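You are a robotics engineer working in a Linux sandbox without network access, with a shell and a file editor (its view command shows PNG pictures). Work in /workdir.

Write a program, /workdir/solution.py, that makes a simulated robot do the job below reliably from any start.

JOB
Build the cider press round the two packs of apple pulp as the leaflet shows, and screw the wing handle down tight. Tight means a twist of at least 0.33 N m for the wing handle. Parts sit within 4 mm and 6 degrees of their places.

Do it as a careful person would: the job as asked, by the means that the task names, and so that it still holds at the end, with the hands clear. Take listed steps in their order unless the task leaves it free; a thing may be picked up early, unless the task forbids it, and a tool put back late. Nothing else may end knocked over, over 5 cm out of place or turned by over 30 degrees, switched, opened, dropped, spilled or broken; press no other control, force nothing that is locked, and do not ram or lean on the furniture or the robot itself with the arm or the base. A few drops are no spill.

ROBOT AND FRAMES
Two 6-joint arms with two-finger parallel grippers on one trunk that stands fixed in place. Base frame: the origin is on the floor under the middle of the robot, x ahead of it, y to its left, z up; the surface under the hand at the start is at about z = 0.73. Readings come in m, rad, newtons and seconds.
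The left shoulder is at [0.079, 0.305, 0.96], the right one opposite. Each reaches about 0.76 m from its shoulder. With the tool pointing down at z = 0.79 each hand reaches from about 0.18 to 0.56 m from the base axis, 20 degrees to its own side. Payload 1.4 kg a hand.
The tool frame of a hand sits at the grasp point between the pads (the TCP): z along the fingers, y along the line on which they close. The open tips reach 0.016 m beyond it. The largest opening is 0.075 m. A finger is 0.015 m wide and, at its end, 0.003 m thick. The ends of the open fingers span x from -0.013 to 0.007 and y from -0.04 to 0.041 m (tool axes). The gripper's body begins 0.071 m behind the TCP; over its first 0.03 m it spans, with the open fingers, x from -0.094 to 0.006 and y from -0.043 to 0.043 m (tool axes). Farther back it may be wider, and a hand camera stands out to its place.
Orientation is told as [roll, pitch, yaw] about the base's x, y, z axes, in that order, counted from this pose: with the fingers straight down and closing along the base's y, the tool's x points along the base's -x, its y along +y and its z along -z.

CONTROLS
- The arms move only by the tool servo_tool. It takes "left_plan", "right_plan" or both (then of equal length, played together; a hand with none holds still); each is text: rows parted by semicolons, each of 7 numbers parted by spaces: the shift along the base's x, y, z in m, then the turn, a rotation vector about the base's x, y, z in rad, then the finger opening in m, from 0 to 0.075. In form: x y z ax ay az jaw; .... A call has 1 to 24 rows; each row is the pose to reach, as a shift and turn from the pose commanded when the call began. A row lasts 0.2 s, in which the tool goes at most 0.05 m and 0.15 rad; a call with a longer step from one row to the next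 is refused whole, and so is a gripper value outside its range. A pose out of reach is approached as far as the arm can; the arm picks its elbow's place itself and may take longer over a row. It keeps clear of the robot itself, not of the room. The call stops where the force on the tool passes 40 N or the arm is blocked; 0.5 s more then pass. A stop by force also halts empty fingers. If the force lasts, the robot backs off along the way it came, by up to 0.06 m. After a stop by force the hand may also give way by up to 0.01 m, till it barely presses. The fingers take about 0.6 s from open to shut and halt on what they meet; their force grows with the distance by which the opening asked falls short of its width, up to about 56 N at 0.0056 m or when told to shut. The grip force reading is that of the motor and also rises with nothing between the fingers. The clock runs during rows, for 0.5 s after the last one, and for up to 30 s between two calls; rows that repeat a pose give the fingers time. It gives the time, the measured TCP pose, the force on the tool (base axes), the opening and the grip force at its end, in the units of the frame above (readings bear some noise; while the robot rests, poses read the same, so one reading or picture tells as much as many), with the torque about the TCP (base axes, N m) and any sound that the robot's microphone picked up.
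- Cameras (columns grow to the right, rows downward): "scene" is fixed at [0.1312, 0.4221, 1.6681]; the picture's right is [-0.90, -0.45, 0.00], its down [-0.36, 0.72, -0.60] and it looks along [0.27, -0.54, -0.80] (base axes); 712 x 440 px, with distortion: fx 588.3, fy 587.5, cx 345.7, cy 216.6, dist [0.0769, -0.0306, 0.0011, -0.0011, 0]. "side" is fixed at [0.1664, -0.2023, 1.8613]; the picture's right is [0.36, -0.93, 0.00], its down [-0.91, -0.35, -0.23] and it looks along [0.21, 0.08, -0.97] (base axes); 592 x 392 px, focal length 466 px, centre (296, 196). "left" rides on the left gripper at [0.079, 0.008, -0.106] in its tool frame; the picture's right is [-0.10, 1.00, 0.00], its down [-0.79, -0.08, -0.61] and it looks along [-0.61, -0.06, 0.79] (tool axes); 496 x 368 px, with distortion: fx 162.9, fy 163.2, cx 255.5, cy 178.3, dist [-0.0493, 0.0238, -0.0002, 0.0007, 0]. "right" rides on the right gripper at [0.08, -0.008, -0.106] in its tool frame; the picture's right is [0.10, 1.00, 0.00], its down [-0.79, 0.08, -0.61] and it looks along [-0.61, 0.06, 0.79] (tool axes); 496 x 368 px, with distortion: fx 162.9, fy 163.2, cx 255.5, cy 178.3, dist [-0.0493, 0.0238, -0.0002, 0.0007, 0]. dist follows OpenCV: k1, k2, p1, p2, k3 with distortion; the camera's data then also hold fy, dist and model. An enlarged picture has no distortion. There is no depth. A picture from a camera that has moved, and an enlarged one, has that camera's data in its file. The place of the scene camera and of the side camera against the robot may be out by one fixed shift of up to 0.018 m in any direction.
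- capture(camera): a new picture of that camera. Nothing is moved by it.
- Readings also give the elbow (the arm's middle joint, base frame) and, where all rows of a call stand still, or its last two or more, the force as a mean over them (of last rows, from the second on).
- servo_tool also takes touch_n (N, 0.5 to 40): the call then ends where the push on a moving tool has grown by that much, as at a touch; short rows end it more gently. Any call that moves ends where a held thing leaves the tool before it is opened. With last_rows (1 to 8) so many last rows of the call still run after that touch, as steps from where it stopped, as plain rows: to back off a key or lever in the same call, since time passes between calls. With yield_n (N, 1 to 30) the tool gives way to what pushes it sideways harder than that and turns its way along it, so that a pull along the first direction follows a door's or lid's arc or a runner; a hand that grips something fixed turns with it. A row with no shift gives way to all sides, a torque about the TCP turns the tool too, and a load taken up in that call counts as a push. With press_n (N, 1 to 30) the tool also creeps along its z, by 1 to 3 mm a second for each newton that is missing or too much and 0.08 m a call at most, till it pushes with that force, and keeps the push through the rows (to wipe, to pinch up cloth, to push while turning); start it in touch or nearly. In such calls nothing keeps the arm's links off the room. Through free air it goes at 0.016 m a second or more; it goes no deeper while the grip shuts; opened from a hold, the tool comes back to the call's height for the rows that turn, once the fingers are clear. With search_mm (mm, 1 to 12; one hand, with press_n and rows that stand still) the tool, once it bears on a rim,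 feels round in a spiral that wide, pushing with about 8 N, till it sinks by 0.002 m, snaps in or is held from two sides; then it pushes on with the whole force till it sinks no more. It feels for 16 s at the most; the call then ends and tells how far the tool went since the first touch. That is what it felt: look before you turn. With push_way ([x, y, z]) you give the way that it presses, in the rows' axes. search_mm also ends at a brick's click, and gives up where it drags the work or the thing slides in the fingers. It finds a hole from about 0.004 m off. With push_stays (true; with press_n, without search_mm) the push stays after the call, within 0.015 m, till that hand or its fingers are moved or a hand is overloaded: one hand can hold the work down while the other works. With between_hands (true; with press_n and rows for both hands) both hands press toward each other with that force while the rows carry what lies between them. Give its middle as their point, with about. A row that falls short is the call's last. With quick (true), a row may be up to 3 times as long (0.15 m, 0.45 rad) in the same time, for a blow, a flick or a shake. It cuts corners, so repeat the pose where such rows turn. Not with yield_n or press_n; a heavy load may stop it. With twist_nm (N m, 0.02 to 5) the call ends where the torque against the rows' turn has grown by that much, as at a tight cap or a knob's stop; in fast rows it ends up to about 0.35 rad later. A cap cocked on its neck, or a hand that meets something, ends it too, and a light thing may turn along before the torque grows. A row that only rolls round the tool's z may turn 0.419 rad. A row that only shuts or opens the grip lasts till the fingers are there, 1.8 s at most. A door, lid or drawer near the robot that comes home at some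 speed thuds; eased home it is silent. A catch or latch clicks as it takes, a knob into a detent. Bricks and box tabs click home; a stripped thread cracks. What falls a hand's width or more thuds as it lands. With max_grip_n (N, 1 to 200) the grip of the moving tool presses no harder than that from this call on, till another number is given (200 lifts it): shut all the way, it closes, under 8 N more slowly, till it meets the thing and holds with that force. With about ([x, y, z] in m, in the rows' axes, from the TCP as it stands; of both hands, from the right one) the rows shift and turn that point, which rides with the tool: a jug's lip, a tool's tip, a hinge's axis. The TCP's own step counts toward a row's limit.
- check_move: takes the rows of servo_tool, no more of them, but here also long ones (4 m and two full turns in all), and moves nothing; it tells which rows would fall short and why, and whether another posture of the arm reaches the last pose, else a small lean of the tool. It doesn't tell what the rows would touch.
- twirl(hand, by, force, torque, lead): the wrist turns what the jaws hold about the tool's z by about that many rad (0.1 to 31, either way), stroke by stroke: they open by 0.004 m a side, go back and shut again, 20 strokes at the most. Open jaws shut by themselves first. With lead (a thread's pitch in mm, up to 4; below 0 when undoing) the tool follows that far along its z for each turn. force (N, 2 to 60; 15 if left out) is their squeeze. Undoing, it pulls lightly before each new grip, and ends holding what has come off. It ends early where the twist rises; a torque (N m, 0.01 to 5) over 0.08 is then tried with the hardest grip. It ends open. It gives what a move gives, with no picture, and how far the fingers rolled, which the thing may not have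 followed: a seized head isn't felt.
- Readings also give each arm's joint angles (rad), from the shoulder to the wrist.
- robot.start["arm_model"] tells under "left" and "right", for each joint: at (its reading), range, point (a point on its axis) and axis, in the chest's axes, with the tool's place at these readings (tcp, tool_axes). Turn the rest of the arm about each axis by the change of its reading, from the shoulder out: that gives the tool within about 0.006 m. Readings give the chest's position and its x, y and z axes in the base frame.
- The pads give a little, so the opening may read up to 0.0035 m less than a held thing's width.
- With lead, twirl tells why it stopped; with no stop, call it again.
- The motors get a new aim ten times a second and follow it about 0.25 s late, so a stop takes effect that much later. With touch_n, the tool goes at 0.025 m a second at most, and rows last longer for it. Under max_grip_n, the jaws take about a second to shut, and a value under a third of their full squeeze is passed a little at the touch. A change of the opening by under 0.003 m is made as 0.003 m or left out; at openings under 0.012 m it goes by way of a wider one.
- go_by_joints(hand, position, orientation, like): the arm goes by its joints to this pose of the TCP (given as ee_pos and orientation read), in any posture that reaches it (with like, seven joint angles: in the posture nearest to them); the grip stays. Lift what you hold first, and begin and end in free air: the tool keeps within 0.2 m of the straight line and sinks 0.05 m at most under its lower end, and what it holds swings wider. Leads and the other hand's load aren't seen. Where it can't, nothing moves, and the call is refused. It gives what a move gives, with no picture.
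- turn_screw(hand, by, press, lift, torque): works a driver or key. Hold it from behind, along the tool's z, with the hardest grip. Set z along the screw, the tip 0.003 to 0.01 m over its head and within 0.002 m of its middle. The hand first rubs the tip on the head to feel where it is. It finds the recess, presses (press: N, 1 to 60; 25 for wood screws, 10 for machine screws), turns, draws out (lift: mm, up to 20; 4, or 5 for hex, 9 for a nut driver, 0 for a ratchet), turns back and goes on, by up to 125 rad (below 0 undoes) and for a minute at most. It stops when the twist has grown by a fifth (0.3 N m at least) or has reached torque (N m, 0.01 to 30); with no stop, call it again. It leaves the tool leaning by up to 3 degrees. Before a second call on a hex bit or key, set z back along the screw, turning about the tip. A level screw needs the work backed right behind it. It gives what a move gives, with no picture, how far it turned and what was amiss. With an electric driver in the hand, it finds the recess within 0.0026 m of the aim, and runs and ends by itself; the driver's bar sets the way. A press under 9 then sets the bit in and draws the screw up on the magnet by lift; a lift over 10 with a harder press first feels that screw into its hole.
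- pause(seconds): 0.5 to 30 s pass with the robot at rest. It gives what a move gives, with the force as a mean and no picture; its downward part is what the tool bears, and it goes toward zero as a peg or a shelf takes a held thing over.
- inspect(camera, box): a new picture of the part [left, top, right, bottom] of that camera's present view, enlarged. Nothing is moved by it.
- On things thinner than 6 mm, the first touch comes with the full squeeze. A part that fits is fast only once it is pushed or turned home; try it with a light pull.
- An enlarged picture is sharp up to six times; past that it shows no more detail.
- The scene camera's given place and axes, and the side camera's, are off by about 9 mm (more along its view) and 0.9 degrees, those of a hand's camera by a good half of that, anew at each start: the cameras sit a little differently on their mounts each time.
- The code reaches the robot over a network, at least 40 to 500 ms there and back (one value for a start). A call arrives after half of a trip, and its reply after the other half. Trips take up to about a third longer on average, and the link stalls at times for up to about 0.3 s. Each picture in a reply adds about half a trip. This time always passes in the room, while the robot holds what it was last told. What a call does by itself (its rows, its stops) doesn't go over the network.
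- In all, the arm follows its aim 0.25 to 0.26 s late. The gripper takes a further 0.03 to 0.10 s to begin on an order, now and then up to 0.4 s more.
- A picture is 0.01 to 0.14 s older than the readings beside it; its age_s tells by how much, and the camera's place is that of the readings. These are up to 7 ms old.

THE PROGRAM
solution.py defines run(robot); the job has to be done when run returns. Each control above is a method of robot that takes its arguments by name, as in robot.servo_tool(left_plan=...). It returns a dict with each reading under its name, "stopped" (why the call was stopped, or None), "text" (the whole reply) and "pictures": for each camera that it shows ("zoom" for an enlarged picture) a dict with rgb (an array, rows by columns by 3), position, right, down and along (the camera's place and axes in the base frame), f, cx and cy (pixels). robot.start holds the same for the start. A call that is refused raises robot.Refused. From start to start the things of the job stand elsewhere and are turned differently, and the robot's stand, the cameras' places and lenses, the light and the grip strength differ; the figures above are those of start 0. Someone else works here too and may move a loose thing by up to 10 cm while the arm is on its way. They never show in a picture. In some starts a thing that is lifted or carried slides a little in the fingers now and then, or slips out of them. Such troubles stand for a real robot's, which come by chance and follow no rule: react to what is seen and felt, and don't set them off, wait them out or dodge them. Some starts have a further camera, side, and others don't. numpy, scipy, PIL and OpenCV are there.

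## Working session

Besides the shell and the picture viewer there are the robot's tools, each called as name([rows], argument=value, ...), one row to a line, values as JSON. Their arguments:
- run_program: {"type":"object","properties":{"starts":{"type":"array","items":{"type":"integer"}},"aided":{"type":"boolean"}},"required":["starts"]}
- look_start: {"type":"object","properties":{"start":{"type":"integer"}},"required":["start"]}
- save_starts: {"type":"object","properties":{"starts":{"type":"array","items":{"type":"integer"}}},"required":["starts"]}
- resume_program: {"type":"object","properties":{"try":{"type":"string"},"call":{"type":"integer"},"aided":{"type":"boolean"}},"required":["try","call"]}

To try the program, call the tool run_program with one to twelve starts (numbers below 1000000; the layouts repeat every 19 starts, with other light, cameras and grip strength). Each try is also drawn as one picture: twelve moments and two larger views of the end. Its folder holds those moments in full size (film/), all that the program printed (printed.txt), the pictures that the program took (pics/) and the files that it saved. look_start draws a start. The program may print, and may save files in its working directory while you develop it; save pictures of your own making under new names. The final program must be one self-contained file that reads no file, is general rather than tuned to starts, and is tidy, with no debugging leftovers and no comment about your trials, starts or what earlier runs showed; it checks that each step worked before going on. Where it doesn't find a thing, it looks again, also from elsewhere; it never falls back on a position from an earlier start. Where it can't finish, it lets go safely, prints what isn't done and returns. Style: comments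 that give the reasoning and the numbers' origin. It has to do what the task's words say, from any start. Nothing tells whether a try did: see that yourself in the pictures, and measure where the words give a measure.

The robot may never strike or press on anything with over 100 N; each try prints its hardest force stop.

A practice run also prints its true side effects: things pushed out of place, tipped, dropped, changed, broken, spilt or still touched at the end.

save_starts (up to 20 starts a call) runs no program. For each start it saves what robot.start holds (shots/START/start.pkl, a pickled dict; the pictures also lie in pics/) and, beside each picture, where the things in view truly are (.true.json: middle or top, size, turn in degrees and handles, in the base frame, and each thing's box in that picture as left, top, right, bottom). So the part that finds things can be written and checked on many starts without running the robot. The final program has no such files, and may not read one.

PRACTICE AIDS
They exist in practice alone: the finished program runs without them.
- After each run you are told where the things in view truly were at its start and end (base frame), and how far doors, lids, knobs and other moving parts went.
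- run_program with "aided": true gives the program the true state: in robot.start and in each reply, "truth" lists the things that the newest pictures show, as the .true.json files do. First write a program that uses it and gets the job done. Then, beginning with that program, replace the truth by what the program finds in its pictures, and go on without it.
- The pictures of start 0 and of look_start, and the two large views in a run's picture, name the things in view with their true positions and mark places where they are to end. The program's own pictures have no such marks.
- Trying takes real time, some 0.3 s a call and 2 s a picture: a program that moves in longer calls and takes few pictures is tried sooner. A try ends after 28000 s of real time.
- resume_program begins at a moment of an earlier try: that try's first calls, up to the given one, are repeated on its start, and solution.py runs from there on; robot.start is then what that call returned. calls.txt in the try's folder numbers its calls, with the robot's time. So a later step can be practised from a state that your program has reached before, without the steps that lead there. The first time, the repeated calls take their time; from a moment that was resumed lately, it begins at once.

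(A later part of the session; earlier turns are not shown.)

```bash
cd /workdir; tail -60 runs/064_start108/calls.txt | cut -c1-200; cat runs/064_start108/printed.txt | head; grep -n "reset(" src/*.py; cat mk.sh
```

```text
568 857.6 s servo_tool
569 861.6 s servo_tool
570 861.7 s inspect
571 863.7 s servo_tool
572 864.9 s servo_tool
573 865.1 s inspect
574 866.8 s servo_tool
575 868.0 s servo_tool
576 869.3 s servo_tool
577 870.5 s servo_tool
578 871.7 s servo_tool
579 873.0 s servo_tool
580 875.0 s servo_tool
581 875.1 s inspect
582 882.5 s servo_tool
583 883.8 s servo_tool
584 883.9 s inspect
585 884.2 s inspect
586 886.0 s servo_tool
587 887.2 s servo_tool
588 887.4 s inspect
589 887.6 s inspect
590 887.8 s inspect
591 889.2 s servo_tool
592 890.4 s servo_tool
593 891.6 s servo_tool
594 892.9 s servo_tool
595 894.9 s servo_tool
596 896.1 s servo_tool
597 897.9 s servo_tool
598 899.2 s servo_tool
599 901.0 s servo_tool
600 902.6 s servo_tool
601 903.8 s servo_tool
602 906.1 s servo_tool
603 906.2 s inspect
604 906.5 s inspect
605 912.2 s servo_tool
606 913.4 s servo_tool
607 915.8 s servo_tool
608 915.9 s inspect
609 916.2 s inspect
610 916.5 s inspect
611 916.8 s inspect
612 927.4 s servo_tool
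613 928.9 s servo_tool
614 931.7 s servo_tool
615 931.8 s inspect
616 933.8 s servo_tool
617 935.0 s servo_tool
618 936.9 s servo_tool
619 938.7 s servo_tool
620 940.5 s servo_tool
621 942.3 s servo_tool
622 944.1 s servo_tool
623 946.0 s servo_tool
624 947.8 s servo_tool
625 949.4 s servo_tool
626 951.6 s servo_tool
627 953.5 s servo_tool
Stopped: maximum recursion depth exceeded. The leaflet's steps that are not done: block, collar, wing
Traceback (most recent call last):
  File "solution.py", line 3414, in run
    stand_clear(worker)
    ~~~~~~~~~~~^^^^^^^^
  File "solution.py", line 3390, in stand_clear
src/f_belief.py:100:    def reset(self, parent, local, spread, axes=None):
src/m_work.py:206:            thing.reset(None, call.station.T, spread6(5, 5))
src/m_work.py:297:                thing.reset(None, push.end, push.DOUBT)
src/m_work.py:299:                    thing.reset(None, blend(before, push.end, jam), push.DOUBT)
src/n_wing.py:31:                wing.reset(cell.pan, local, spread6([0.5, 0.5, 1.5], [0.7, 0.7, 10]))
#!/bin/bash
# mk.sh exp/eX.py : development build ; mk.sh final : the real thing
cd /workdir
if [ "$1" = final ]; then cat src/*.py > solution.py; else cat src/*.py exp/dev.py exp/wbase.py "$@" > solution.py; fi
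python3 -m py_compile solution.py
```

View /workdir/runs/064_start108/film.png

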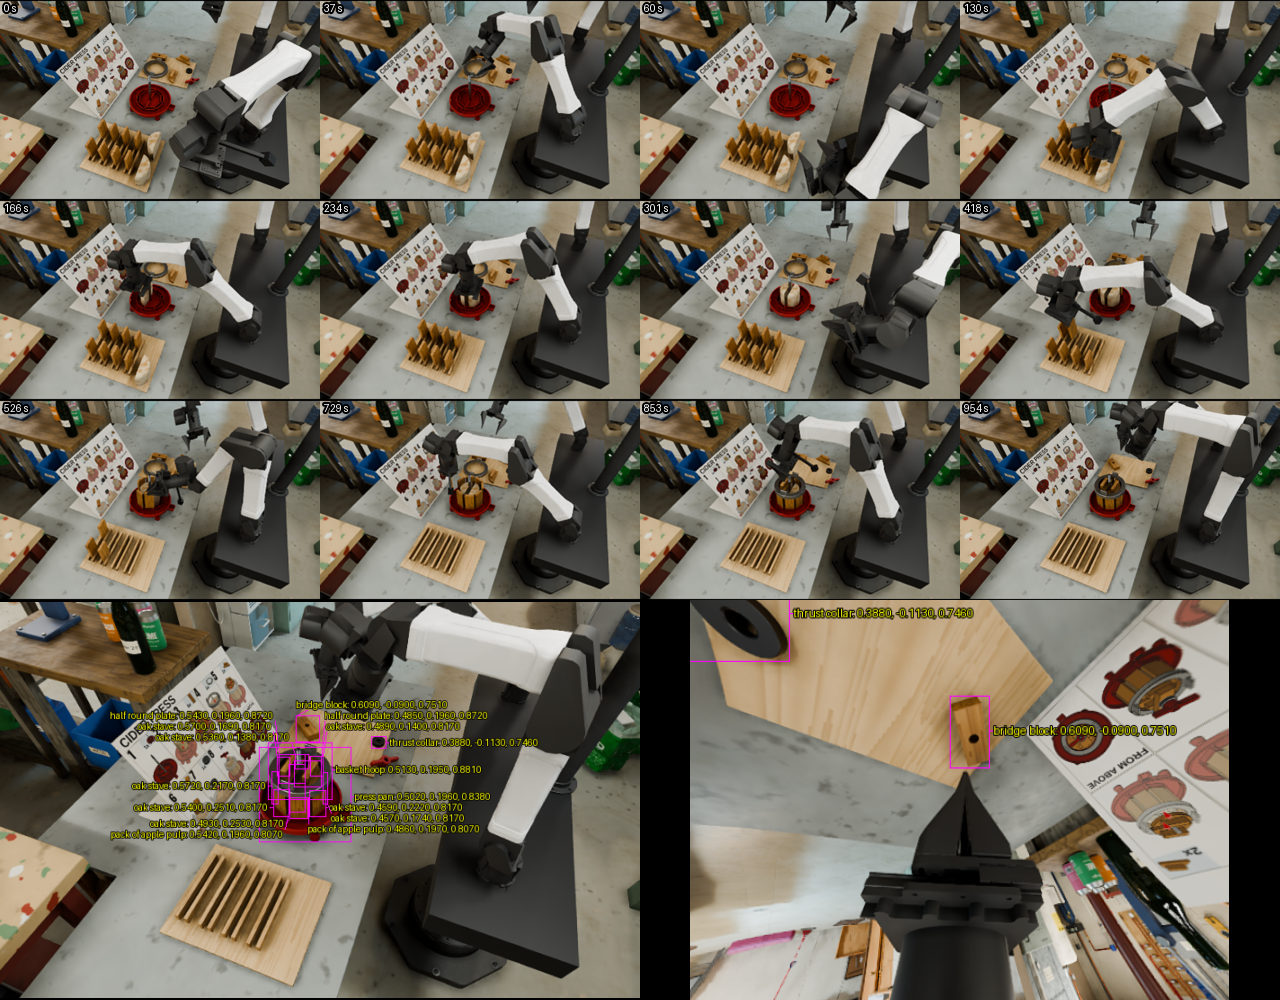

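```bash
cd /workdir; cat src/i_cell.py | sed -n 1,100p; sed -n 150,324p src/k_find.py
```

```text
# ------------------------------------------------------------- the workplace
class Thing(Frame):
    def __init__(self, belief, kind, parent, local, spread):
        super().__init__(belief, parent, local, spread)
        self.kind, self.seat = kind, None    # the seat that it has been fitted in

    @property
    def shape(self):
        return self.kind.shape

    @property
    def name(self):
        return self.kind.name

    @property
    def middle(self):
        return apply(self.T, self.shape.middle)


class Cell:
    """The robot, its cameras and the things before it, as far as they are known."""

    def __init__(self, robot):
        self.robot, self.belief, self.kinds = robot, Belief(), part_kinds()
        self.arms = {hand: Arm(robot, self.belief, hand) for hand in SIDE}
        self.cameras = {name: Camera(self.belief, name, picture, self.arms.get(name))
                        for name, picture in robot.start["pictures"].items()}
        self.things, self.pan = [], None
        self.jams = []    # the places at which a shoved part has stuck
        # The table, and the plate and post of the robot's own stand.
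        self.fixtures = [(box_shape(0.17, 1.2, -1.2, 1.2, 0.6, TABLE_Z, step=0.5), np.eye(4)),
                         (box_shape(-0.2, 0.168, -0.428, 0.428, 0.8, 0.883, step=0.02), np.eye(4)),
                         (box_shape(-0.17, -0.07, -0.05, 0.05, 0.875, 1.7, step=0.03), np.eye(4))]

    def add(self, kind, parent, local, spread):
        self.things.append(Thing(self.belief, self.kinds[kind], parent, local, spread))
        return self.things[-1]

    def forget(self, thing):
        if thing in self.things:
            self.things.remove(thing)
            self.belief.retire(thing)

    @contextlib.contextmanager
    def keeping_over(self, pts):
        """For the while, have the hands keep out of the box round the points; it reaches far down, so that the way out is upward."""
        self.fixtures.append((box_shape(*np.c_[pts.min(0) - 0.5 * UP, pts.max(0)].ravel(), step=0.1), np.eye(4)))
        try:
            yield
        finally:
            del self.fixtures[-1]

    def other(self, arm):
        return next(a for a in self.arms.values() if a is not arm)

    def boards(self):
        return [t for t in self.things if t.name in ("board", "rack", "full rack")]

    def rack(self):
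        return next(t for t in self.things if t.name == "rack")

    def front(self):
        """The table begins at about this x: 50 to 70 mm before the boards."""
        return min((apply(t.T, t.shape.corners)[:, 0].min() for t in self.boards()), default=0.24) - 0.06

    def screens(self, camera, but=None):
        """All that may hide something from a camera or in a shot, in its frame."""
        bodies = [(t.shape, t.T) for t in self.things if t is not but and not isinstance(t.parent, Arm)]
        bodies += camera.robot_then if isinstance(camera, Shot) else self.robot_before(camera)
        to_camera = inv(camera.T)
        return [(shape, to_camera @ T) for shape, T, *owner in bodies + self.fixtures[1:3] if owner != [but]]

    def robot_before(self, camera):
        """The arms and what they hold, but for the camera's own housing."""
        bodies = [(arm.held.shape, arm.held.T, arm.held) for arm in self.arms.values() if arm.held]
        for arm in self.arms.values():
            bodies += [body for body in arm.bodies() if not (arm is camera.parent and body[0] is STALK)]
        return bodies

    def hidden(self, camera, pts):
        """Which of the points the arms hide from a camera, or hid in a shot."""
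        rays = pts - camera.T[:3, 3]
        ranges = np.linalg.norm(rays, axis=1)
        bodies = camera.robot_then if isinstance(camera, Shot) else self.robot_before(camera)
        depths = [shape.depth(apply(inv(T), camera.T[:3, 3]), rays / ranges[:, None] @ T[:3, :3]) for shape, T, *_ in bodies]
        return np.min(depths, 0) < ranges

    def shoot(self, camera, pts=None):
        """Take a picture, enlarged round the points if there are any; None if they are out of view."""
        if pts is None:
            reply = self.robot.capture(camera=camera.name)
        elif box := camera.box_round(pts):
            reply = self.robot.inspect(camera=camera.name, box=box)
        else:
            return None
        return Shot(camera, next(iter(reply["pictures"].values())), self.robot_before(camera))

    def try_fit(self, shot, thing):
        """Fit a thing to a shot; None if too little of it would be in view."""
        X, screens = inv(shot.T) @ thing.T, self.screens(shot, thing)
            peak = np.r_[PLACES.reshape(-1, 2)[score.argmax()], TABLE_Z]
            ray = unit(peak - shot.T[:3, 3]) @ pan.T[:3, :3]
            info = block_diag(np.eye(3) - np.outer(ray, ray), np.zeros((3, 3))) / 0.008 ** 2
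            self.cell.belief.fuse(pan, shot, inv(shot.T) @ pose(pan.T[:3, :3], peak), info)
        self.cell.belief.retire(shot)
        return score.max() > 0.55

    def find_pan(self):
        """The pan is the red disc on which the cameras agree; its spout and rib tell its turn."""
        cell = self.cell
        shots = [cell.shoot(camera) for camera in cell.cameras.values()]
        spot = PLACES.reshape(-1, 2)[cv2.GaussianBlur(sum(map(self.red_disc, shots)), (0, 0), 4).argmax()]
        pan = cell.add("pan", None, pose(None, [*spot, TABLE_Z]), spread6([40, 40, 0.5], [0.05, 0.05, 6]))
        cameras = [cell.cameras[shot.name] for shot in shots if self.bearing(shot, pan)]
        shots = [cell.shoot(camera, 1.15 * pan.shape.points + pan.T[:3, 3]) for camera in cameras]
        # The slots repeat every 45 degrees.
        for turns in ((-15, 0, 15), range(0, 360, 45)):
            cell.choose_turn(pan, shots, turns)
        fits = [cell.track(shot, pan) for shot in shots]
        for shot in shots:
            cell.belief.retire(shot)
        if any(fit and fit.good for fit in fits):
            cell.pan = pan
        else:
            cell.forget(pan)
        return cell.pan is not None

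    def set_out(self):
        """Calibrate arms and cameras, and find the pan, the boards and all the parts."""
        cell = self.cell
        # Till the things are known, the hands keep over the height of the tallest: first the spindle, then the staves.
        cell.fixtures.append((box_shape(0.25, 1.0, -0.9, 0.9, TABLE_Z, TABLE_Z + 0.21, step=0.1), np.eye(4)))
        middle = patch([0.5, 0, TABLE_Z], 0.12, 0.25, 0.05)
        for arm in cell.arms.values():
            park(cell, arm, middle)
            cell.find_fingers(arm)
        tries = 0
        while not self.find_pan():
            if (tries := tries + 1) > 2:
                raise Trouble("the pan is not to be seen")
            for arm in cell.arms.values():
                vantage(cell, arm, middle, self.before[arm])
        cell.fixtures[-1] = box_shape(0.25, 1.0, -0.9, 0.9, TABLE_Z, TABLE_Z + 0.125, step=0.1), np.eye(4)
        place = pose(None, cell.pan.T[:3, 3] + [0.15, 0, 0])
        leaflet = cell.add("leaflet", None, place, spread6([20, 20, 1], [0.2, 1.5, 4]))
        for camera in cell.cameras.values():
            if camera.parent is None:
                cell.look(camera, [leaflet])
        rack = next(t for t in self.find(GROUNDS + PARTS) if t.name == "full rack")
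        del cell.fixtures[-1]
        # The staves are easier to find together; each is looked at before it is taken.
        rack.kind = cell.kinds["rack"]
        for place in RACK_PLACES:
            cell.add("stave", rack, pose(None, place), spread6([0.8, 2, 0.3], [0.5, 1, 1.5])).attach(None)

    def views(self, arm, pts, count):
        """Shots of the points from new places of a hand's camera, and from the fixed cameras while nothing hides them."""
        cell, shots, own = self.cell, [], self.cell.cameras[arm.hand]
        fixed = [camera for camera in cell.cameras.values() if camera.parent is None]
        for k in range(count + 1):
            with contextlib.suppress(Trouble):
                if k < count:
                    vantage(cell, arm, pts, self.before[arm])
                    # The pan is a mark for where the camera is.
                    if all(fit.good for fit in cell.look(own, [cell.pan]).values()):
                        shots.append(cell.shoot(own, pts))
                elif fixed:
                    park(cell, arm, pts)
            for camera in list(fixed):
                if k == count or cell.hidden(camera, pts).mean() < 0.04:
                    shots.append(cell.shoot(camera, pts))
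                    fixed.remove(camera)
        return [shot for shot in shots if shot]

    def survey(self):
        """Shots of the table on both sides of the pan."""
        cell, shots, middle = self.cell, [], self.cell.pan.T[:3, 3]
        for hand, arm in cell.arms.items():
            camera, pts = cell.cameras[hand], patch(middle, 0.15, 0.15, 0.15)
            # Two postures round the pan calibrate the arm roughly; at first its camera may be out by 0.1 rad.
            for _ in range(2):
                vantage(cell, arm, pts, self.before[arm])
                if len(self.before[arm]) == 1:
                    self.bearing(cell.shoot(camera), cell.pan)
                cell.look(camera, [cell.pan])
            side = patch(middle + [-0.04, 0.32 * SIDE[hand], 0], 0.22, 0.19, 0.08)
            shots += self.views(arm, side, 4)
            park(cell, arm, pts)
        return shots

    def find(self, wanted):
        """Find things of the wanted kinds anywhere on the table, looking from ever new places; returns them."""
        cell, shots, found, wanted, visited, spot = self.cell, [], [], list(wanted), [], None
        low, high = (0.15, cell.pan.T[1, 3] - 0.6), cell.pan.T[:2, 3] + [0.25, 0.65]
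        for attempt, enough in enumerate((0.72, 0.72, 0.7, 0.68, 0.66, 0.64)):
            if spot is None:
                shots += self.survey()
            else:
                shots += self.views(cell.arms["left" if spot[1] > 0 else "right"], patch([*spot[:2], TABLE_Z], 0.08, 0.08, 0.1), 2)
                visited.append(spot)
            doubts = []
            for group in ([name for name in wanted if (name in GROUNDS) == first] for first in (True, False)):
                if group:
                    things, spots = self.identify(shots, group, low, high, enough)
                    found, doubts = found + things, doubts + spots
                    for thing in things:
                        wanted.remove(thing.name)
                    self.keep_leaflet_back()
            if not wanted:
                break
            fresh = [p for p in doubts if all(norm(p - old) > 0.04 for old in visited)]
            spot = fresh[0] if fresh and attempt != 2 else None
        for shot in shots:
            cell.belief.retire(shot)
        if wanted:
            raise Trouble("not to be seen: " + ", ".join(wanted))
        return found

    def examine(self, name, T, shots):
        """Add a thing at about the pose T and fit it to the shots; returns it and how well its edges show."""
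        cell = self.cell
        T = max(T @ cell.kinds[name].alike, key=lambda one: round(one[2, 2], 6))
        thing = cell.add(name, None, T, np.zeros(6))
        lean = 0.1 if name in GROUNDS else 0.25 / thing.shape.radius
        thing.loosen(spread6([3, 3, min(3, 5 * lean)], [lean, lean, 5]), pose(None, apply(T, thing.shape.middle)))
        fits = [fit for shot in near(shots, T) if (fit := cell.track(shot, thing))]
        return thing, sum(fit.quality * fit.stretches for fit in fits) / (10 + sum(fit.stretches for fit in fits))

    def overlaps(self, name, T, depth):
        """Whether a thing at T would lie in the pan, or reach into a thing that is known."""
        shape = self.cell.kinds[name].shape
        middle, others = apply(T, shape.middle), [t for t in self.cell.things if not (t.name == "leaflet" and name in GROUNDS)]
        return (norm((middle - self.cell.pan.T[:3, 3])[:2]) < 0.12
                or any(clearance(shape, T, t.shape, t.T, 0.001)[0] < -depth for t in others)
                or any(t.name == name and norm(middle - t.middle) < 0.4 * shape.radius for t in others))

    def keep_leaflet_back(self):
        """The leaflet stands 2 to 4 cm behind the boards, which tells more of its place than a look at its back does."""
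        leaflet = next(t for t in self.cell.things if t.name == "leaflet")
        for board in self.cell.boards():
            leaflet.local[0, 3] = max(leaflet.local[0, 3], apply(board.T, board.shape.corners)[:, 0].max() + 0.02)

    def identify(self, shots, wanted, low, high, enough):
        """Add those of the `wanted` kinds that the shots show between two corners with a score of `enough`.

        The right kind in the right place scores 0.7 to 1, wood grain and shadows under 0.65. Each
        thing found sharpens what is known of the cameras, so the search is repeated for the rest.
        Returns the things, and the places of the best candidates that fell short.
        """
        cell, relief, tries, found, doubts = self.cell, Relief(self.cell, shots, low, high), [], [], []
        for name in dict.fromkeys(wanted):
            shape, count, hits = cell.kinds[name].shape, wanted.count(name), []
            for up, span in RESTS[name]:
                rests = [shifted(resting(shape, up), [0, 0, TABLE_Z + z]) for z in (0, BOARD)[:2 - (name in GROUNDS)]]
                best = relief.search(shape, rests, span * DEG, count + 25, cell.front())
                best = list(itertools.islice((hit for hit in best if not self.overlaps(name, hit[1], 0.011)), count + 3))
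                hits += best + [(score, turned(T, a * DEG * UP, apply(T, shape.middle)))
                                for score, T in best[:count] for a in LOOKALIKES.get(name, ())]
            for score, T in hits:
                with cell.belief.trial():
                    thing, quality = self.examine(name, T, shots)
                    tries.append((score + quality + allowance(thing, shots), name, thing.T))
                    cell.things.remove(thing)
        wanted = list(wanted)
        for score, name, T in sorted(tries, key=lambda one: -one[0]):
            if name in wanted and not self.overlaps(name, T, 0.006):
                if score >= enough:
                    found.append(self.examine(name, T, shots)[0])
                    wanted.remove(name)
                else:
                    doubts.append(apply(T, cell.kinds[name].shape.middle))
        if found and wanted:
            more, doubts = self.identify(shots, wanted, low, high, enough)
            found += more
        return found, doubts
```

```bash
cd /workdir; cat src/l_plan.py
```

```text
# ------------------------------------------------------------------ planning
STRETCH = 0.25    # rad of reserve; with less, the arm is so nearly stretched that it pushes hard for a small error
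# The parts that are of no use upside down, and which of their directions can point up on level ground, the best first.
LIES = {"hoop": [UP, -UP], "plate": [UP, (-0.84, 0, -0.54), (0.88, 0, -0.47), -UP], "wing": [UP, (1, 0, 0), (-1, 0, 0), -UP]}


class Seat:
    """Where a part belongs, as a pose in the pan's frame.

    `entry` is the height over that pose at which the part meets what guides it,
    and `drops` are the heights from which it may be let go.
    """

    def __init__(self, name, z, entry, drops, yaw=0.0, out=0.0, left=0.0):
        self.name, self.entry, self.drops = name, entry, drops
        self.local = pose(rz(yaw), rz(yaw) @ [out, left, z])
        # It arrives over its place, and a little farther out if it has to stand beside something.
        self.aside = 0.012 * self.local[:3, 0] * (name in ("pack", "stave", "plate"))
        self.rise = 0.014 + (SPINDLE_TOP - z if name == "hoop" else entry)
        # These have more play than the job allows, so nothing but the hand centres them.
        self.roomy = name in ("pack", "plate")


def leaflet_steps():
    """The seats of the leaflet's steps 2 to 8. Heights follow from stacking the parts on the pan's floor."""
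    walls, hoop, plates = SLOT_TOP - PAN_FLOOR, PAN_FLOOR + STAVE[2] - HOOP_LIP, PAN_FLOOR + PACK_H
    block = plates + PLATE_H
    collar = block + BLOCK_H
    # Screwing down drags the far plate clockwise by about 0.8 mm, so it is set that much the other way.
    sides = ((0, 0.0008), (math.pi, 0))
    return [[Seat("pack", PAN_FLOOR, walls, [0.001, 0.005], a) for a in (0, math.pi)],
            [Seat("stave", PAN_FLOOR, walls, [0.001, 0.005, 0.009], (k + 0.5) * math.pi / 4, SLOT_R) for k in range(8)],
            [Seat("hoop", hoop, HOOP_LIP, [0.001, 0.005])],
            [Seat("plate", plates, hoop + HOOP_H - plates, [0.001, 0.004, 0.007, 0.012], a, 0, left) for a, left in sides],
            [Seat("block", block, SPINDLE_TOP - block, [0.001, 0.008, 0.016])],
            [Seat("collar", collar, SPINDLE_TOP - collar, [0.001, 0.008, 0.016])],
            [Seat("wing", SPINDLE_TOP - 0.005, 0.005, [0.0])]]


def tightness(gaps):
    """The cost of passing that close to something; the hands are known to about a millimetre."""
    return np.where(gaps > 0.001, 2 * (1 - gaps / 0.008) ** 2, np.inf)


class Station:
    """A place where a part is taken or left, and what each arm's grips cost there.

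    The part has the pose `local` in `base` (None: the base frame), or any of its
    `turns` from there. It comes and goes by way of the shift `lift`, and may be
    let go from the heights `drops`; at the height `entry` it meets what guides it. At
    first only the arm's reach is reckoned with; `examine` then tells what the obstacles leave.
    """

    BACK = 0.05    # how far the open fingers draw back

    def __init__(self, thing, base, local, obstacles, lift, drops=(0.0,), tolls=0.0, turns=None, entry=0.0, seat=None):
        self.thing, self.base, self.local, self.entry, self.seat = thing, base, local, entry, seat
        self.obstacles, self.lift, self.drops = obstacles, lift, drops
        self.turns = thing.kind.turns if turns is None else turns
        self.tolls = np.broadcast_to(tolls, len(self.turns))
        self.tools, self.widths, self.usable = thing.kind.tools, thing.kind.widths, True
        self.tables, self.ways = {}, {}

    def as_held(self, arm):
        """The call of an arm that has the part in its fingers already; None if that grip won't do here."""
        station = copy.copy(self)
        station.tools, station.widths, station.usable = inv(self.thing.local)[None], np.array([arm.opening + 0.001]), True
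        station.tables, station.ways = {}, {}
        station.examine(arm)
        return Call(station, arm, 0) if np.isfinite(station.costs(arm)[0]) else None

    @property
    def T(self):
        return self.base.T @ self.local if self.base else self.local

    def table(self, arm):
        """The costs [turn, grip]."""
        if arm not in self.tables:
            tools = (self.T @ self.turns)[:, None] @ self.tools
            lowest = (tools[..., 2, :3] @ HAND_HULL.T).min(2) + tools[..., 2, 3] + self.drops[-1]
            some, reserve = self.usable & (tools[..., 2, 2] < 0.3) & (lowest > TABLE_Z + 0.004), np.zeros(lowest.shape)
            reserve[some] = np.minimum(arm.solve(tools[some])[1], arm.solve(shifted(tools[some], self.lift))[1])
            costs = 2 * np.maximum(1 - reserve / 0.35, 0) ** 2 + 20 * np.maximum(0.15 - reserve, 0) + self.tolls[:, None]
            self.tables[arm] = np.where(reserve > 0.05, costs, np.inf)
        return self.tables[arm]

    def costs(self, arm):
        # The obstacles are likely to add something.
        return self.table(arm).min(0) + 0.4 * (arm not in self.ways)

    def examine(self, arm):
        """Find for each grip the best opening, height of release and way off, and what they cost."""
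        table = self.table(arm)
        turn, grip = np.nonzero(np.isfinite(table))
        tools, widths = self.T @ self.turns[turn] @ self.tools[grip], self.widths[grip]

        def cost_of(rows, shifts, openings, part_stays=True):
            costs, parts = np.zeros(len(rows)), self.T @ self.turns[turn[rows]]
            for shift in shifts:
                q, reserve = arm.solve(shifted(tools[rows], shift))
                costs[reserve < 0.03] = np.inf
                if (left := np.isfinite(costs)).any():
                    gaps = arm.room(q[left], openings[left], self.obstacles, 0.008)
                    for shape, poses in hand_bodies(arm.tool_at(q[left]), openings[left]) * part_stays:
                        gaps = np.minimum(gaps, clearance(shape, poses, self.thing.shape, parts[left], 0.008))
                    costs[left] = np.maximum(costs[left], tightness(gaps))
            return costs

        best, drop, opening = np.full(len(grip), np.inf), np.zeros(len(grip)), widths.copy()
        rows = np.arange(len(grip))
        rows = rows[np.isfinite(cost_of(rows, [self.drops[-1] * UP], widths + 0.007))]
        for height, (spare, extra) in itertools.product(self.drops, ((0.022, 0), (0.013, 0.1), (0.007, 0.2))):
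            todo = rows[best[rows] > extra + 60 * height]
            wide = np.minimum(widths[todo] + spare, 0.075)
            costs = cost_of(todo, [height * UP], wide) + extra + 60 * height
            better = costs < best[todo]
            best[todo[better]], drop[todo[better]], opening[todo[better]] = costs[better], height, wide[better]
        best[rows] += 0.5 * cost_of(rows, [self.lift[2] * UP / 2, self.lift], widths[rows], False)
        # Open fingers come and go along themselves, or from above.
        passage, off = np.full(len(grip), np.inf), np.zeros((len(grip), 3))
        for extra, way in ((0, -self.BACK * tools[:, :3, 2]), (0.15, np.tile(0.045 * UP, (len(grip), 1)))):
            todo = np.nonzero(np.isfinite(best) & (passage > extra))[0]
            low = drop[todo, None] * UP
            costs = 0.5 * cost_of(todo, [low + s * way[todo] for s in (0.25, 0.55, 1)], opening[todo]) + extra
            better = todo[costs < passage[todo]]
            passage[todo], off[better] = np.minimum(costs, passage[todo]), way[better]
        table[turn, grip] += best + passage
        self.ways[arm] = {key: way for key, *way in zip(zip(turn, grip), drop, opening, off)}


def screwed(T, axis, angles):
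    """The pose or poses T, turned down the thread round the point `axis` by each of the angles."""
    return np.array([shifted(turned(np.eye(4), -a * UP, axis), -PITCH * a / (2 * math.pi) * UP) @ T for a in angles])


class Thread(Station):
    """A place of the wing handle on the spindle; a grip is the better the farther the arm can follow it round."""

    def table(self, arm):
        if arm not in self.tables:
            table, tools = super().table(arm), (self.T @ self.turns)[:, None] @ self.tools
            free = arm.solve(screwed(tools, self.T[:3, 3], np.arange(0, 91, 15) * DEG))[1] > STRETCH
            table += np.tensordot([3, 2, 1, 0.5, 0.4, 0.2, 0.2], 1 - np.cumprod(free, 0), 1)
        return self.tables[arm]


class Call:
    """An arm's call at a station with one of the part's grips."""

    def __init__(self, station, arm, grip):
        turn = station.table(arm)[:, grip].argmin()
        self.station, self.arm, self.turn = station, arm, station.turns[turn]
        self.grip, self.width, self.cost = station.tools[grip], station.widths[grip], station.costs(arm)[grip]
        self.drop, self.opening, self.off = station.ways[arm][turn, grip]

    @property
    def T(self):
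        """The part's pose."""
        return self.station.T @ self.turn

    def tool(self, shift):
        """The tool's pose with the part, as it is held, at `shift` from its place."""
        return shifted(self.T, shift) @ inv(self.station.thing.local)

    def height(self):
        return self.station.thing.middle[2] - apply(self.T, self.station.thing.shape.middle)[2]

    def postures(self):
        """The arm's postures at the station, lifted from it, and clear of it."""
        return self.arm.solve(shifted(self.T @ self.grip, [np.zeros(3), self.station.lift, self.off, self.off + 0.05 * UP]))[0]


def lift_of(cell, thing, T):
    """The shift that frees a part at the pose T: from the ground, from a groove or slot, or from the spindle."""
    place = apply(inv(cell.pan.T), T[:3, 3])
    if thing.name in ("hoop", "block", "collar", "wing") and norm(place[:2]) < 0.05:
        return UP * max(0.025, SPINDLE_TOP + 0.014 - place[2])
    return UP * (0.04 if thing.name == "stave" else 0.025)


def fallen(thing):
    return tilt_of(thing.T) > 35 * DEG


def lie_of(thing):
    """The direction of a part that would point up if it leaned on nothing."""
    ups = np.array(LIES.get(thing.name, [*np.eye(3), *-np.eye(3)]))
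    return ups[np.argmax(ups @ thing.T[2, :3])]


def way_out(cell, thing):
    """The shift that frees a part where it is: straight up, unless something lies over it."""
    ways = np.array([lift_of(cell, thing, thing.T)] + [rz(a * DEG) @ [0.06, 0, z] for z in (0.04, 0.012) for a in range(0, 360, 20)])
    poses = shifted(thing.T, ways[:, None] * np.linspace(0.15, 1, 7)[:, None]).reshape(-1, 4, 4)
    gaps = room([(thing.shape, poses)], cell.obstacles(skip=[thing]), 0.005).reshape(len(ways), -1)
    return ways[0 if gaps[0].min() > -0.002 else np.argmax(3 * gaps.min(1) + gaps[:, -1])]


def source(cell, thing, toll=0.0):
    """The station at which a thing now is; of one that has fallen over, either end may come out on top."""
    turns, lift = (thing.kind.alike, way_out(cell, thing)) if fallen(thing) else (None, lift_of(cell, thing, thing.T))
    return Station(thing, thing, np.eye(4), cell.obstacles(skip=[thing]), lift, tolls=toll, turns=turns)


def goal(cell, thing, seat, obstacles, leeway=False, tolls=0.0):
    lift = seat.rise * UP + cell.pan.T[:3, :3] @ seat.aside
    sort, turns = Station, None
    if seat.name == "wing":
        sort, turns = Thread, cell.kinds["collar"].turns
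    if seat.name == "pack" and leeway:
        # The play round a pack allows a small turn and lean, which bring the wrist 2 cm nearer.
        leans = [(0, 0), (0, 3.5), (0, -3.5), (2, 3.5), (2, -3.5)]
        turns = np.array([turned(np.eye(4), [0, -lean * DEG, yaw * DEG], [0.025, 0, 0.06]) for lean, yaw in leans])
        tolls = [0, 1, 1, 1.5, 1.5]
    return sort(thing, cell.pan, seat.local, obstacles, lift, seat.drops, tolls, turns, seat.entry, seat)


def level_places(cell, kind, up, span):
    """Poses, each with its base, in which a part rests wholly on a board, or on the table between the boards."""
    shape, rest, places = kind.shape, resting(kind.shape, up), []
    corners = np.vstack([apply(board.T, board.shape.corners)[:, :2] for board in cell.boards()])
    spots = level_grid((cell.front(), corners[:, 1].min()), corners.max(0), 0.015).reshape(-1, 2)
    for yaw in np.arange(0, span, 30):
        T = shifted(pose(rz(yaw * DEG)) @ rest, np.c_[spots, np.full(len(spots), TABLE_Z)])
        feet = apply(T, shape.points[apply(rest, shape.points)[:, 2] < 0.004])
        beyond = [(np.abs(apply(inv(board.T), feet))[..., :2] - board.shape.high[:2]).max(2) for board in cell.boards()]
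        places.append((cell.pan, T[(np.min(beyond, (0, 2)) > 0.01) & (feet[..., 0].min(1) > cell.front() + 0.025)]))
        for board, out in zip(cell.boards(), beyond):
            # The wide hoop stands firmly even with a part of it over the edge.
            on = shifted(T[out.max(1) < (0.03 if kind.name == "hoop" else -0.003)], (board.T[2, 3] + BOARD - TABLE_Z) * UP)
            places.append((board, on[clearance(shape, shifted(on, 0.012 * UP), board.shape, board.T, 0.01) >= 0.01]))
    return places


def rests(cell, thing, obstacles, up=None, drops=(0.001,), toll=1.2):
    """Stations at which a part may be left on level ground with its direction `up` upward, or else upright as it came."""
    grooved, up = up is None and thing.name == "stave", UP if up is None else up
    turns = thing.kind.alike[up @ thing.kind.alike[:, :3, :3] @ up > 0.999 * up @ up]
    if grooved:
        rack = cell.rack()
        places = [(rack, shifted(rack.T, [rack.T[:3, :3] @ [x, y, BOARD] for y in (-0.055, -0.02, 0.02, 0.055)])) for x in GROOVES]
    else:
        places = level_places(cell, thing.kind, up, 360 / len(turns))
    ground = [t.shape for t in cell.boards()] + [cell.fixtures[0][0]]
    stations, loose = [], [(shape, T) for shape, T in obstacles if shape not in ground]
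    for base, poses in places:
        gaps = room([(thing.shape, poses)], loose, 0.03) if len(poses) else np.zeros(0)
        # The roomiest ones, some way apart.
        while len(gaps) and gaps.max() > 0.01:
            T = poses[gaps.argmax()]
            lift = lift_of(cell, thing, T)
            stations.append(Station(thing, base, inv(base.T) @ T, obstacles, lift, drops, toll, turns, RAIL_H * grooved))
            gaps[np.linalg.norm(poses[:, :3, 3] - T[:3, 3], axis=1) < (0.02 if grooved else 0.06)] = 0
    return stations


def empty_slots(cell, stave, obstacles):
    """Stations in the pan's slots, at which one hand may leave a stave for the other."""
    staves = [(t.shape, t.T) for t in cell.things if t.name == "stave"]
    slots = [goal(cell, stave, seat, obstacles, tolls=1.2) for seat in leaflet_steps()[1]]
    return [slot for slot in slots if room([(stave.shape, slot.T[None])], staves, 0.001)[0] > 0]


def cheapest(arms, starts, between, ends, stops):
    """The cheapest way from one of `starts` to one of `ends`, by up to `stops` of the stations `between`.

    Returns its cost and its legs (station, station, arm, grip).
    """
    grips = starts[0].thing.kind.costs
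    reached, best = [(0.0, [], station) for station in starts], (np.inf, [])
    for _ in range(stops + 1):
        onward = {}
        for arm in arms:
            leaving = np.array([cost + station.costs(arm) for cost, _, station in reached])
            first, held = leaving.argmin(0), leaving.min(0) + grips
            for station in between + ends:
                costs = held + station.costs(arm)
                grip = costs.argmin()
                if costs[grip] < onward.get(station, (np.inf,))[0]:
                    _, legs, before = reached[first[grip]]
                    onward[station] = costs[grip], legs + [(before, station, arm, grip)]
        best = min([best] + [onward[end] for end in ends if end in onward], key=lambda way: way[0])
        if not (reached := [(*onward[station], station) for station in between if station in onward]):
            break
    return best


def surest(arms, starts, between, ends, stops):
    """The same, by examined stations only; the most promising ones are examined first, and the rest written off in the end."""
    for _ in range(120):
        cost, legs = cheapest(arms, starts, between, ends, stops)
        if not (unsure := [(station, arm) for *stations, arm, _ in legs for station in stations if arm not in station.ways]):
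            return cost, legs
        station, arm = min(unsure, key=lambda one: one[0] in between)
        station.examine(arm)
    for station, arm in itertools.product(starts + between + ends, arms):
        if arm not in station.ways:
            station.table(arm)[:] = np.inf
    return cheapest(arms, starts, between, ends, stops)


def best_way(cell, things, seat):
    """The cost and the legs of the best way to bring one of the things to a seat."""
    arms, best = list(cell.arms.values()), (np.inf, [])
    # Unless it is settled which of them goes, each stays in the way.
    obstacles = cell.obstacles(skip=things * (len(things) == 1))
    # The nearest ones had better go first, so that the others needn't be carried over them.
    distances = np.array([norm(thing.middle - cell.pan.T[:3, 3]) for thing in things])
    starts = [source(cell, thing, toll) for thing, toll in zip(things, 6 * (distances - distances.min()))]
    for stops in (0, 2):
        ends = [goal(cell, things[0], seat, obstacles, leeway=stops > 0)]
        between = rests(cell, things[0], obstacles) if stops else []
        if stops and len(things) == 1 and fallen(things[0]):
            # It may first have to be laid down again, turned another way.
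            between += rests(cell, things[0], obstacles, lie_of(things[0]), (0.002, 0.007))
        if stops and seat.name == "stave":
            # The grooves may be out of an arm's reach or roll; on its end alone a stave falls if it leans by 4 degrees.
            between += empty_slots(cell, things[0], obstacles) + rests(cell, things[0], obstacles, UP, (0.0,), 3.0)
        best = min(surest(arms, starts, between, ends, stops), best, key=lambda way: way[0])
        # Setting down costs more than this.
        if best[0] < 3.5:
            break
    return best


class Tumble(Station):
    """A place where a part is let go aslant, to fall into the pose of `rest`: no wrist can turn it over all the way."""

    BACK = 0.1    # it may come to lean on a finger

    def __init__(self, rest, tilts, usable):
        turns = (tilts[:, None] @ rest.turns).reshape(-1, 4, 4)
        tolls = np.repeat([norm(gap(np.eye(4), T)[1]) for T in tilts], len(rest.turns))
        super().__init__(rest.thing, rest.base, rest.local, rest.obstacles, rest.lift, (0.002,), tolls, turns)
        self.usable = usable


def tilts(shape, up):
    """The poses, in its own frame, of a part at rest that is tipped about its rim to 12 degrees short of falling over."""
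    rest, poses = resting(shape, up), []
    for way, angle in itertools.product(np.arange(0, 360, 30) * DEG, np.arange(16, 70, 8) * DEG):
        T = pose(rot(angle * rz(way)[:, 1])) @ rest
        foot = shape.points[apply(T, shape.points)[:, 2].argmin()]
        ahead, _, over = (apply(T, shape.points.mean(0)) - apply(T, foot)) @ rz(way)
        if apply(rest, foot)[2] < 0.002 and math.atan2(-ahead, over) > 12 * DEG:
            poses.append(inv(rest) @ shifted(T, apply(rest, foot) * [1, 1, 0] - apply(T, foot)))
    return np.array(poses)


def tumbles(cell, thing, obstacles, usable):
    """For each better lie of a part that has fallen over, the stations from which it would fall into that."""
    for up in np.array(LIES.get(thing.name, [])):
        if usable.any() and up[2] > thing.T[2, 2] + 0.2:
            tipped = tilts(thing.shape, up)
            yield [Tumble(rest, tipped, usable) for rest in rests(cell, thing, obstacles, up)]


def best_tumble(cell, thing):
    """The cost and the leg of the best way to get a part that has fallen over into a better lie."""
    arms, start = list(cell.arms.values()), source(cell, thing)
    for arm in arms:
        start.examine(arm)
    for ends in tumbles(cell, thing, start.obstacles, np.isfinite(np.min([start.costs(arm) for arm in arms], 0))):
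        if (way := surest(arms, [start], [], ends, 0))[1]:
            return way
    return np.inf, []


def plan(cell, things, seat, begun):
    """The next leg, as two calls, on the way of one of the things to a seat; None if there is none.

    What lies in the seat has to go first. What is `begun` or has been dropped goes first if it can; else the others make room for it.
    """
    entering = shifted(cell.pan.T @ seat.local, np.outer([0, seat.rise], UP))
    things = [t for t in things if clearance(t.shape, entering, t.shape, t.T, 0.001).min() < 0] or things
    things = [t for t in things if not on_flat_side(t)]
    urgent = [t for t in things if t is begun or (t.name == "stave" and fallen(t))]
    others = [t for t in things if t not in urgent]
    rounds = ([[t] for t in urgent], [others] * (len(others) > 1), [[t] for t in others])
    rounds = [(best_way(cell, group, seat) for group in groups) for groups in rounds]
    for ways in (*rounds, (best_tumble(cell, t) for t in things if fallen(t))):
        _, legs = min(ways, key=lambda way: way[0], default=(0, []))
        if legs:
            first, second, arm, grip = legs[0]
            second.thing = first.thing
            return Call(first, arm, grip), Call(second, arm, grip)
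    return None


def stave_order(cell, seats):
    """The last stave must go where there is room between all the others, and so on backward."""
    staves = [t for t in cell.things if t.name == "stave"]
    stave, order, left = staves[0], [], list(seats)
    # An arm that hardly reaches the rack had better do its share while there are slots to hand over in.
    tolls = {arm: min(3.0, *(source(cell, t).table(arm).min() for t in staves)) for arm in cell.arms.values()}
    while left:
        costs = []
        for seat in left:
            others = [(stave.shape, cell.pan.T @ other.local) for other in left if other is not seat]
            station = goal(cell, stave, seat, cell.obstacles() + others)
            for arm in cell.arms.values():
                station.examine(arm)
            costs.append(min((station.costs(arm) + stave.kind.costs).min() + toll for arm, toll in tolls.items()))
        easy = [left[k] for k in np.argsort(costs) if costs[k] <= min(costs) + 0.5]
        order, left = easy[::-1] + order, [seat for seat in left if seat not in easy]
    return order
```

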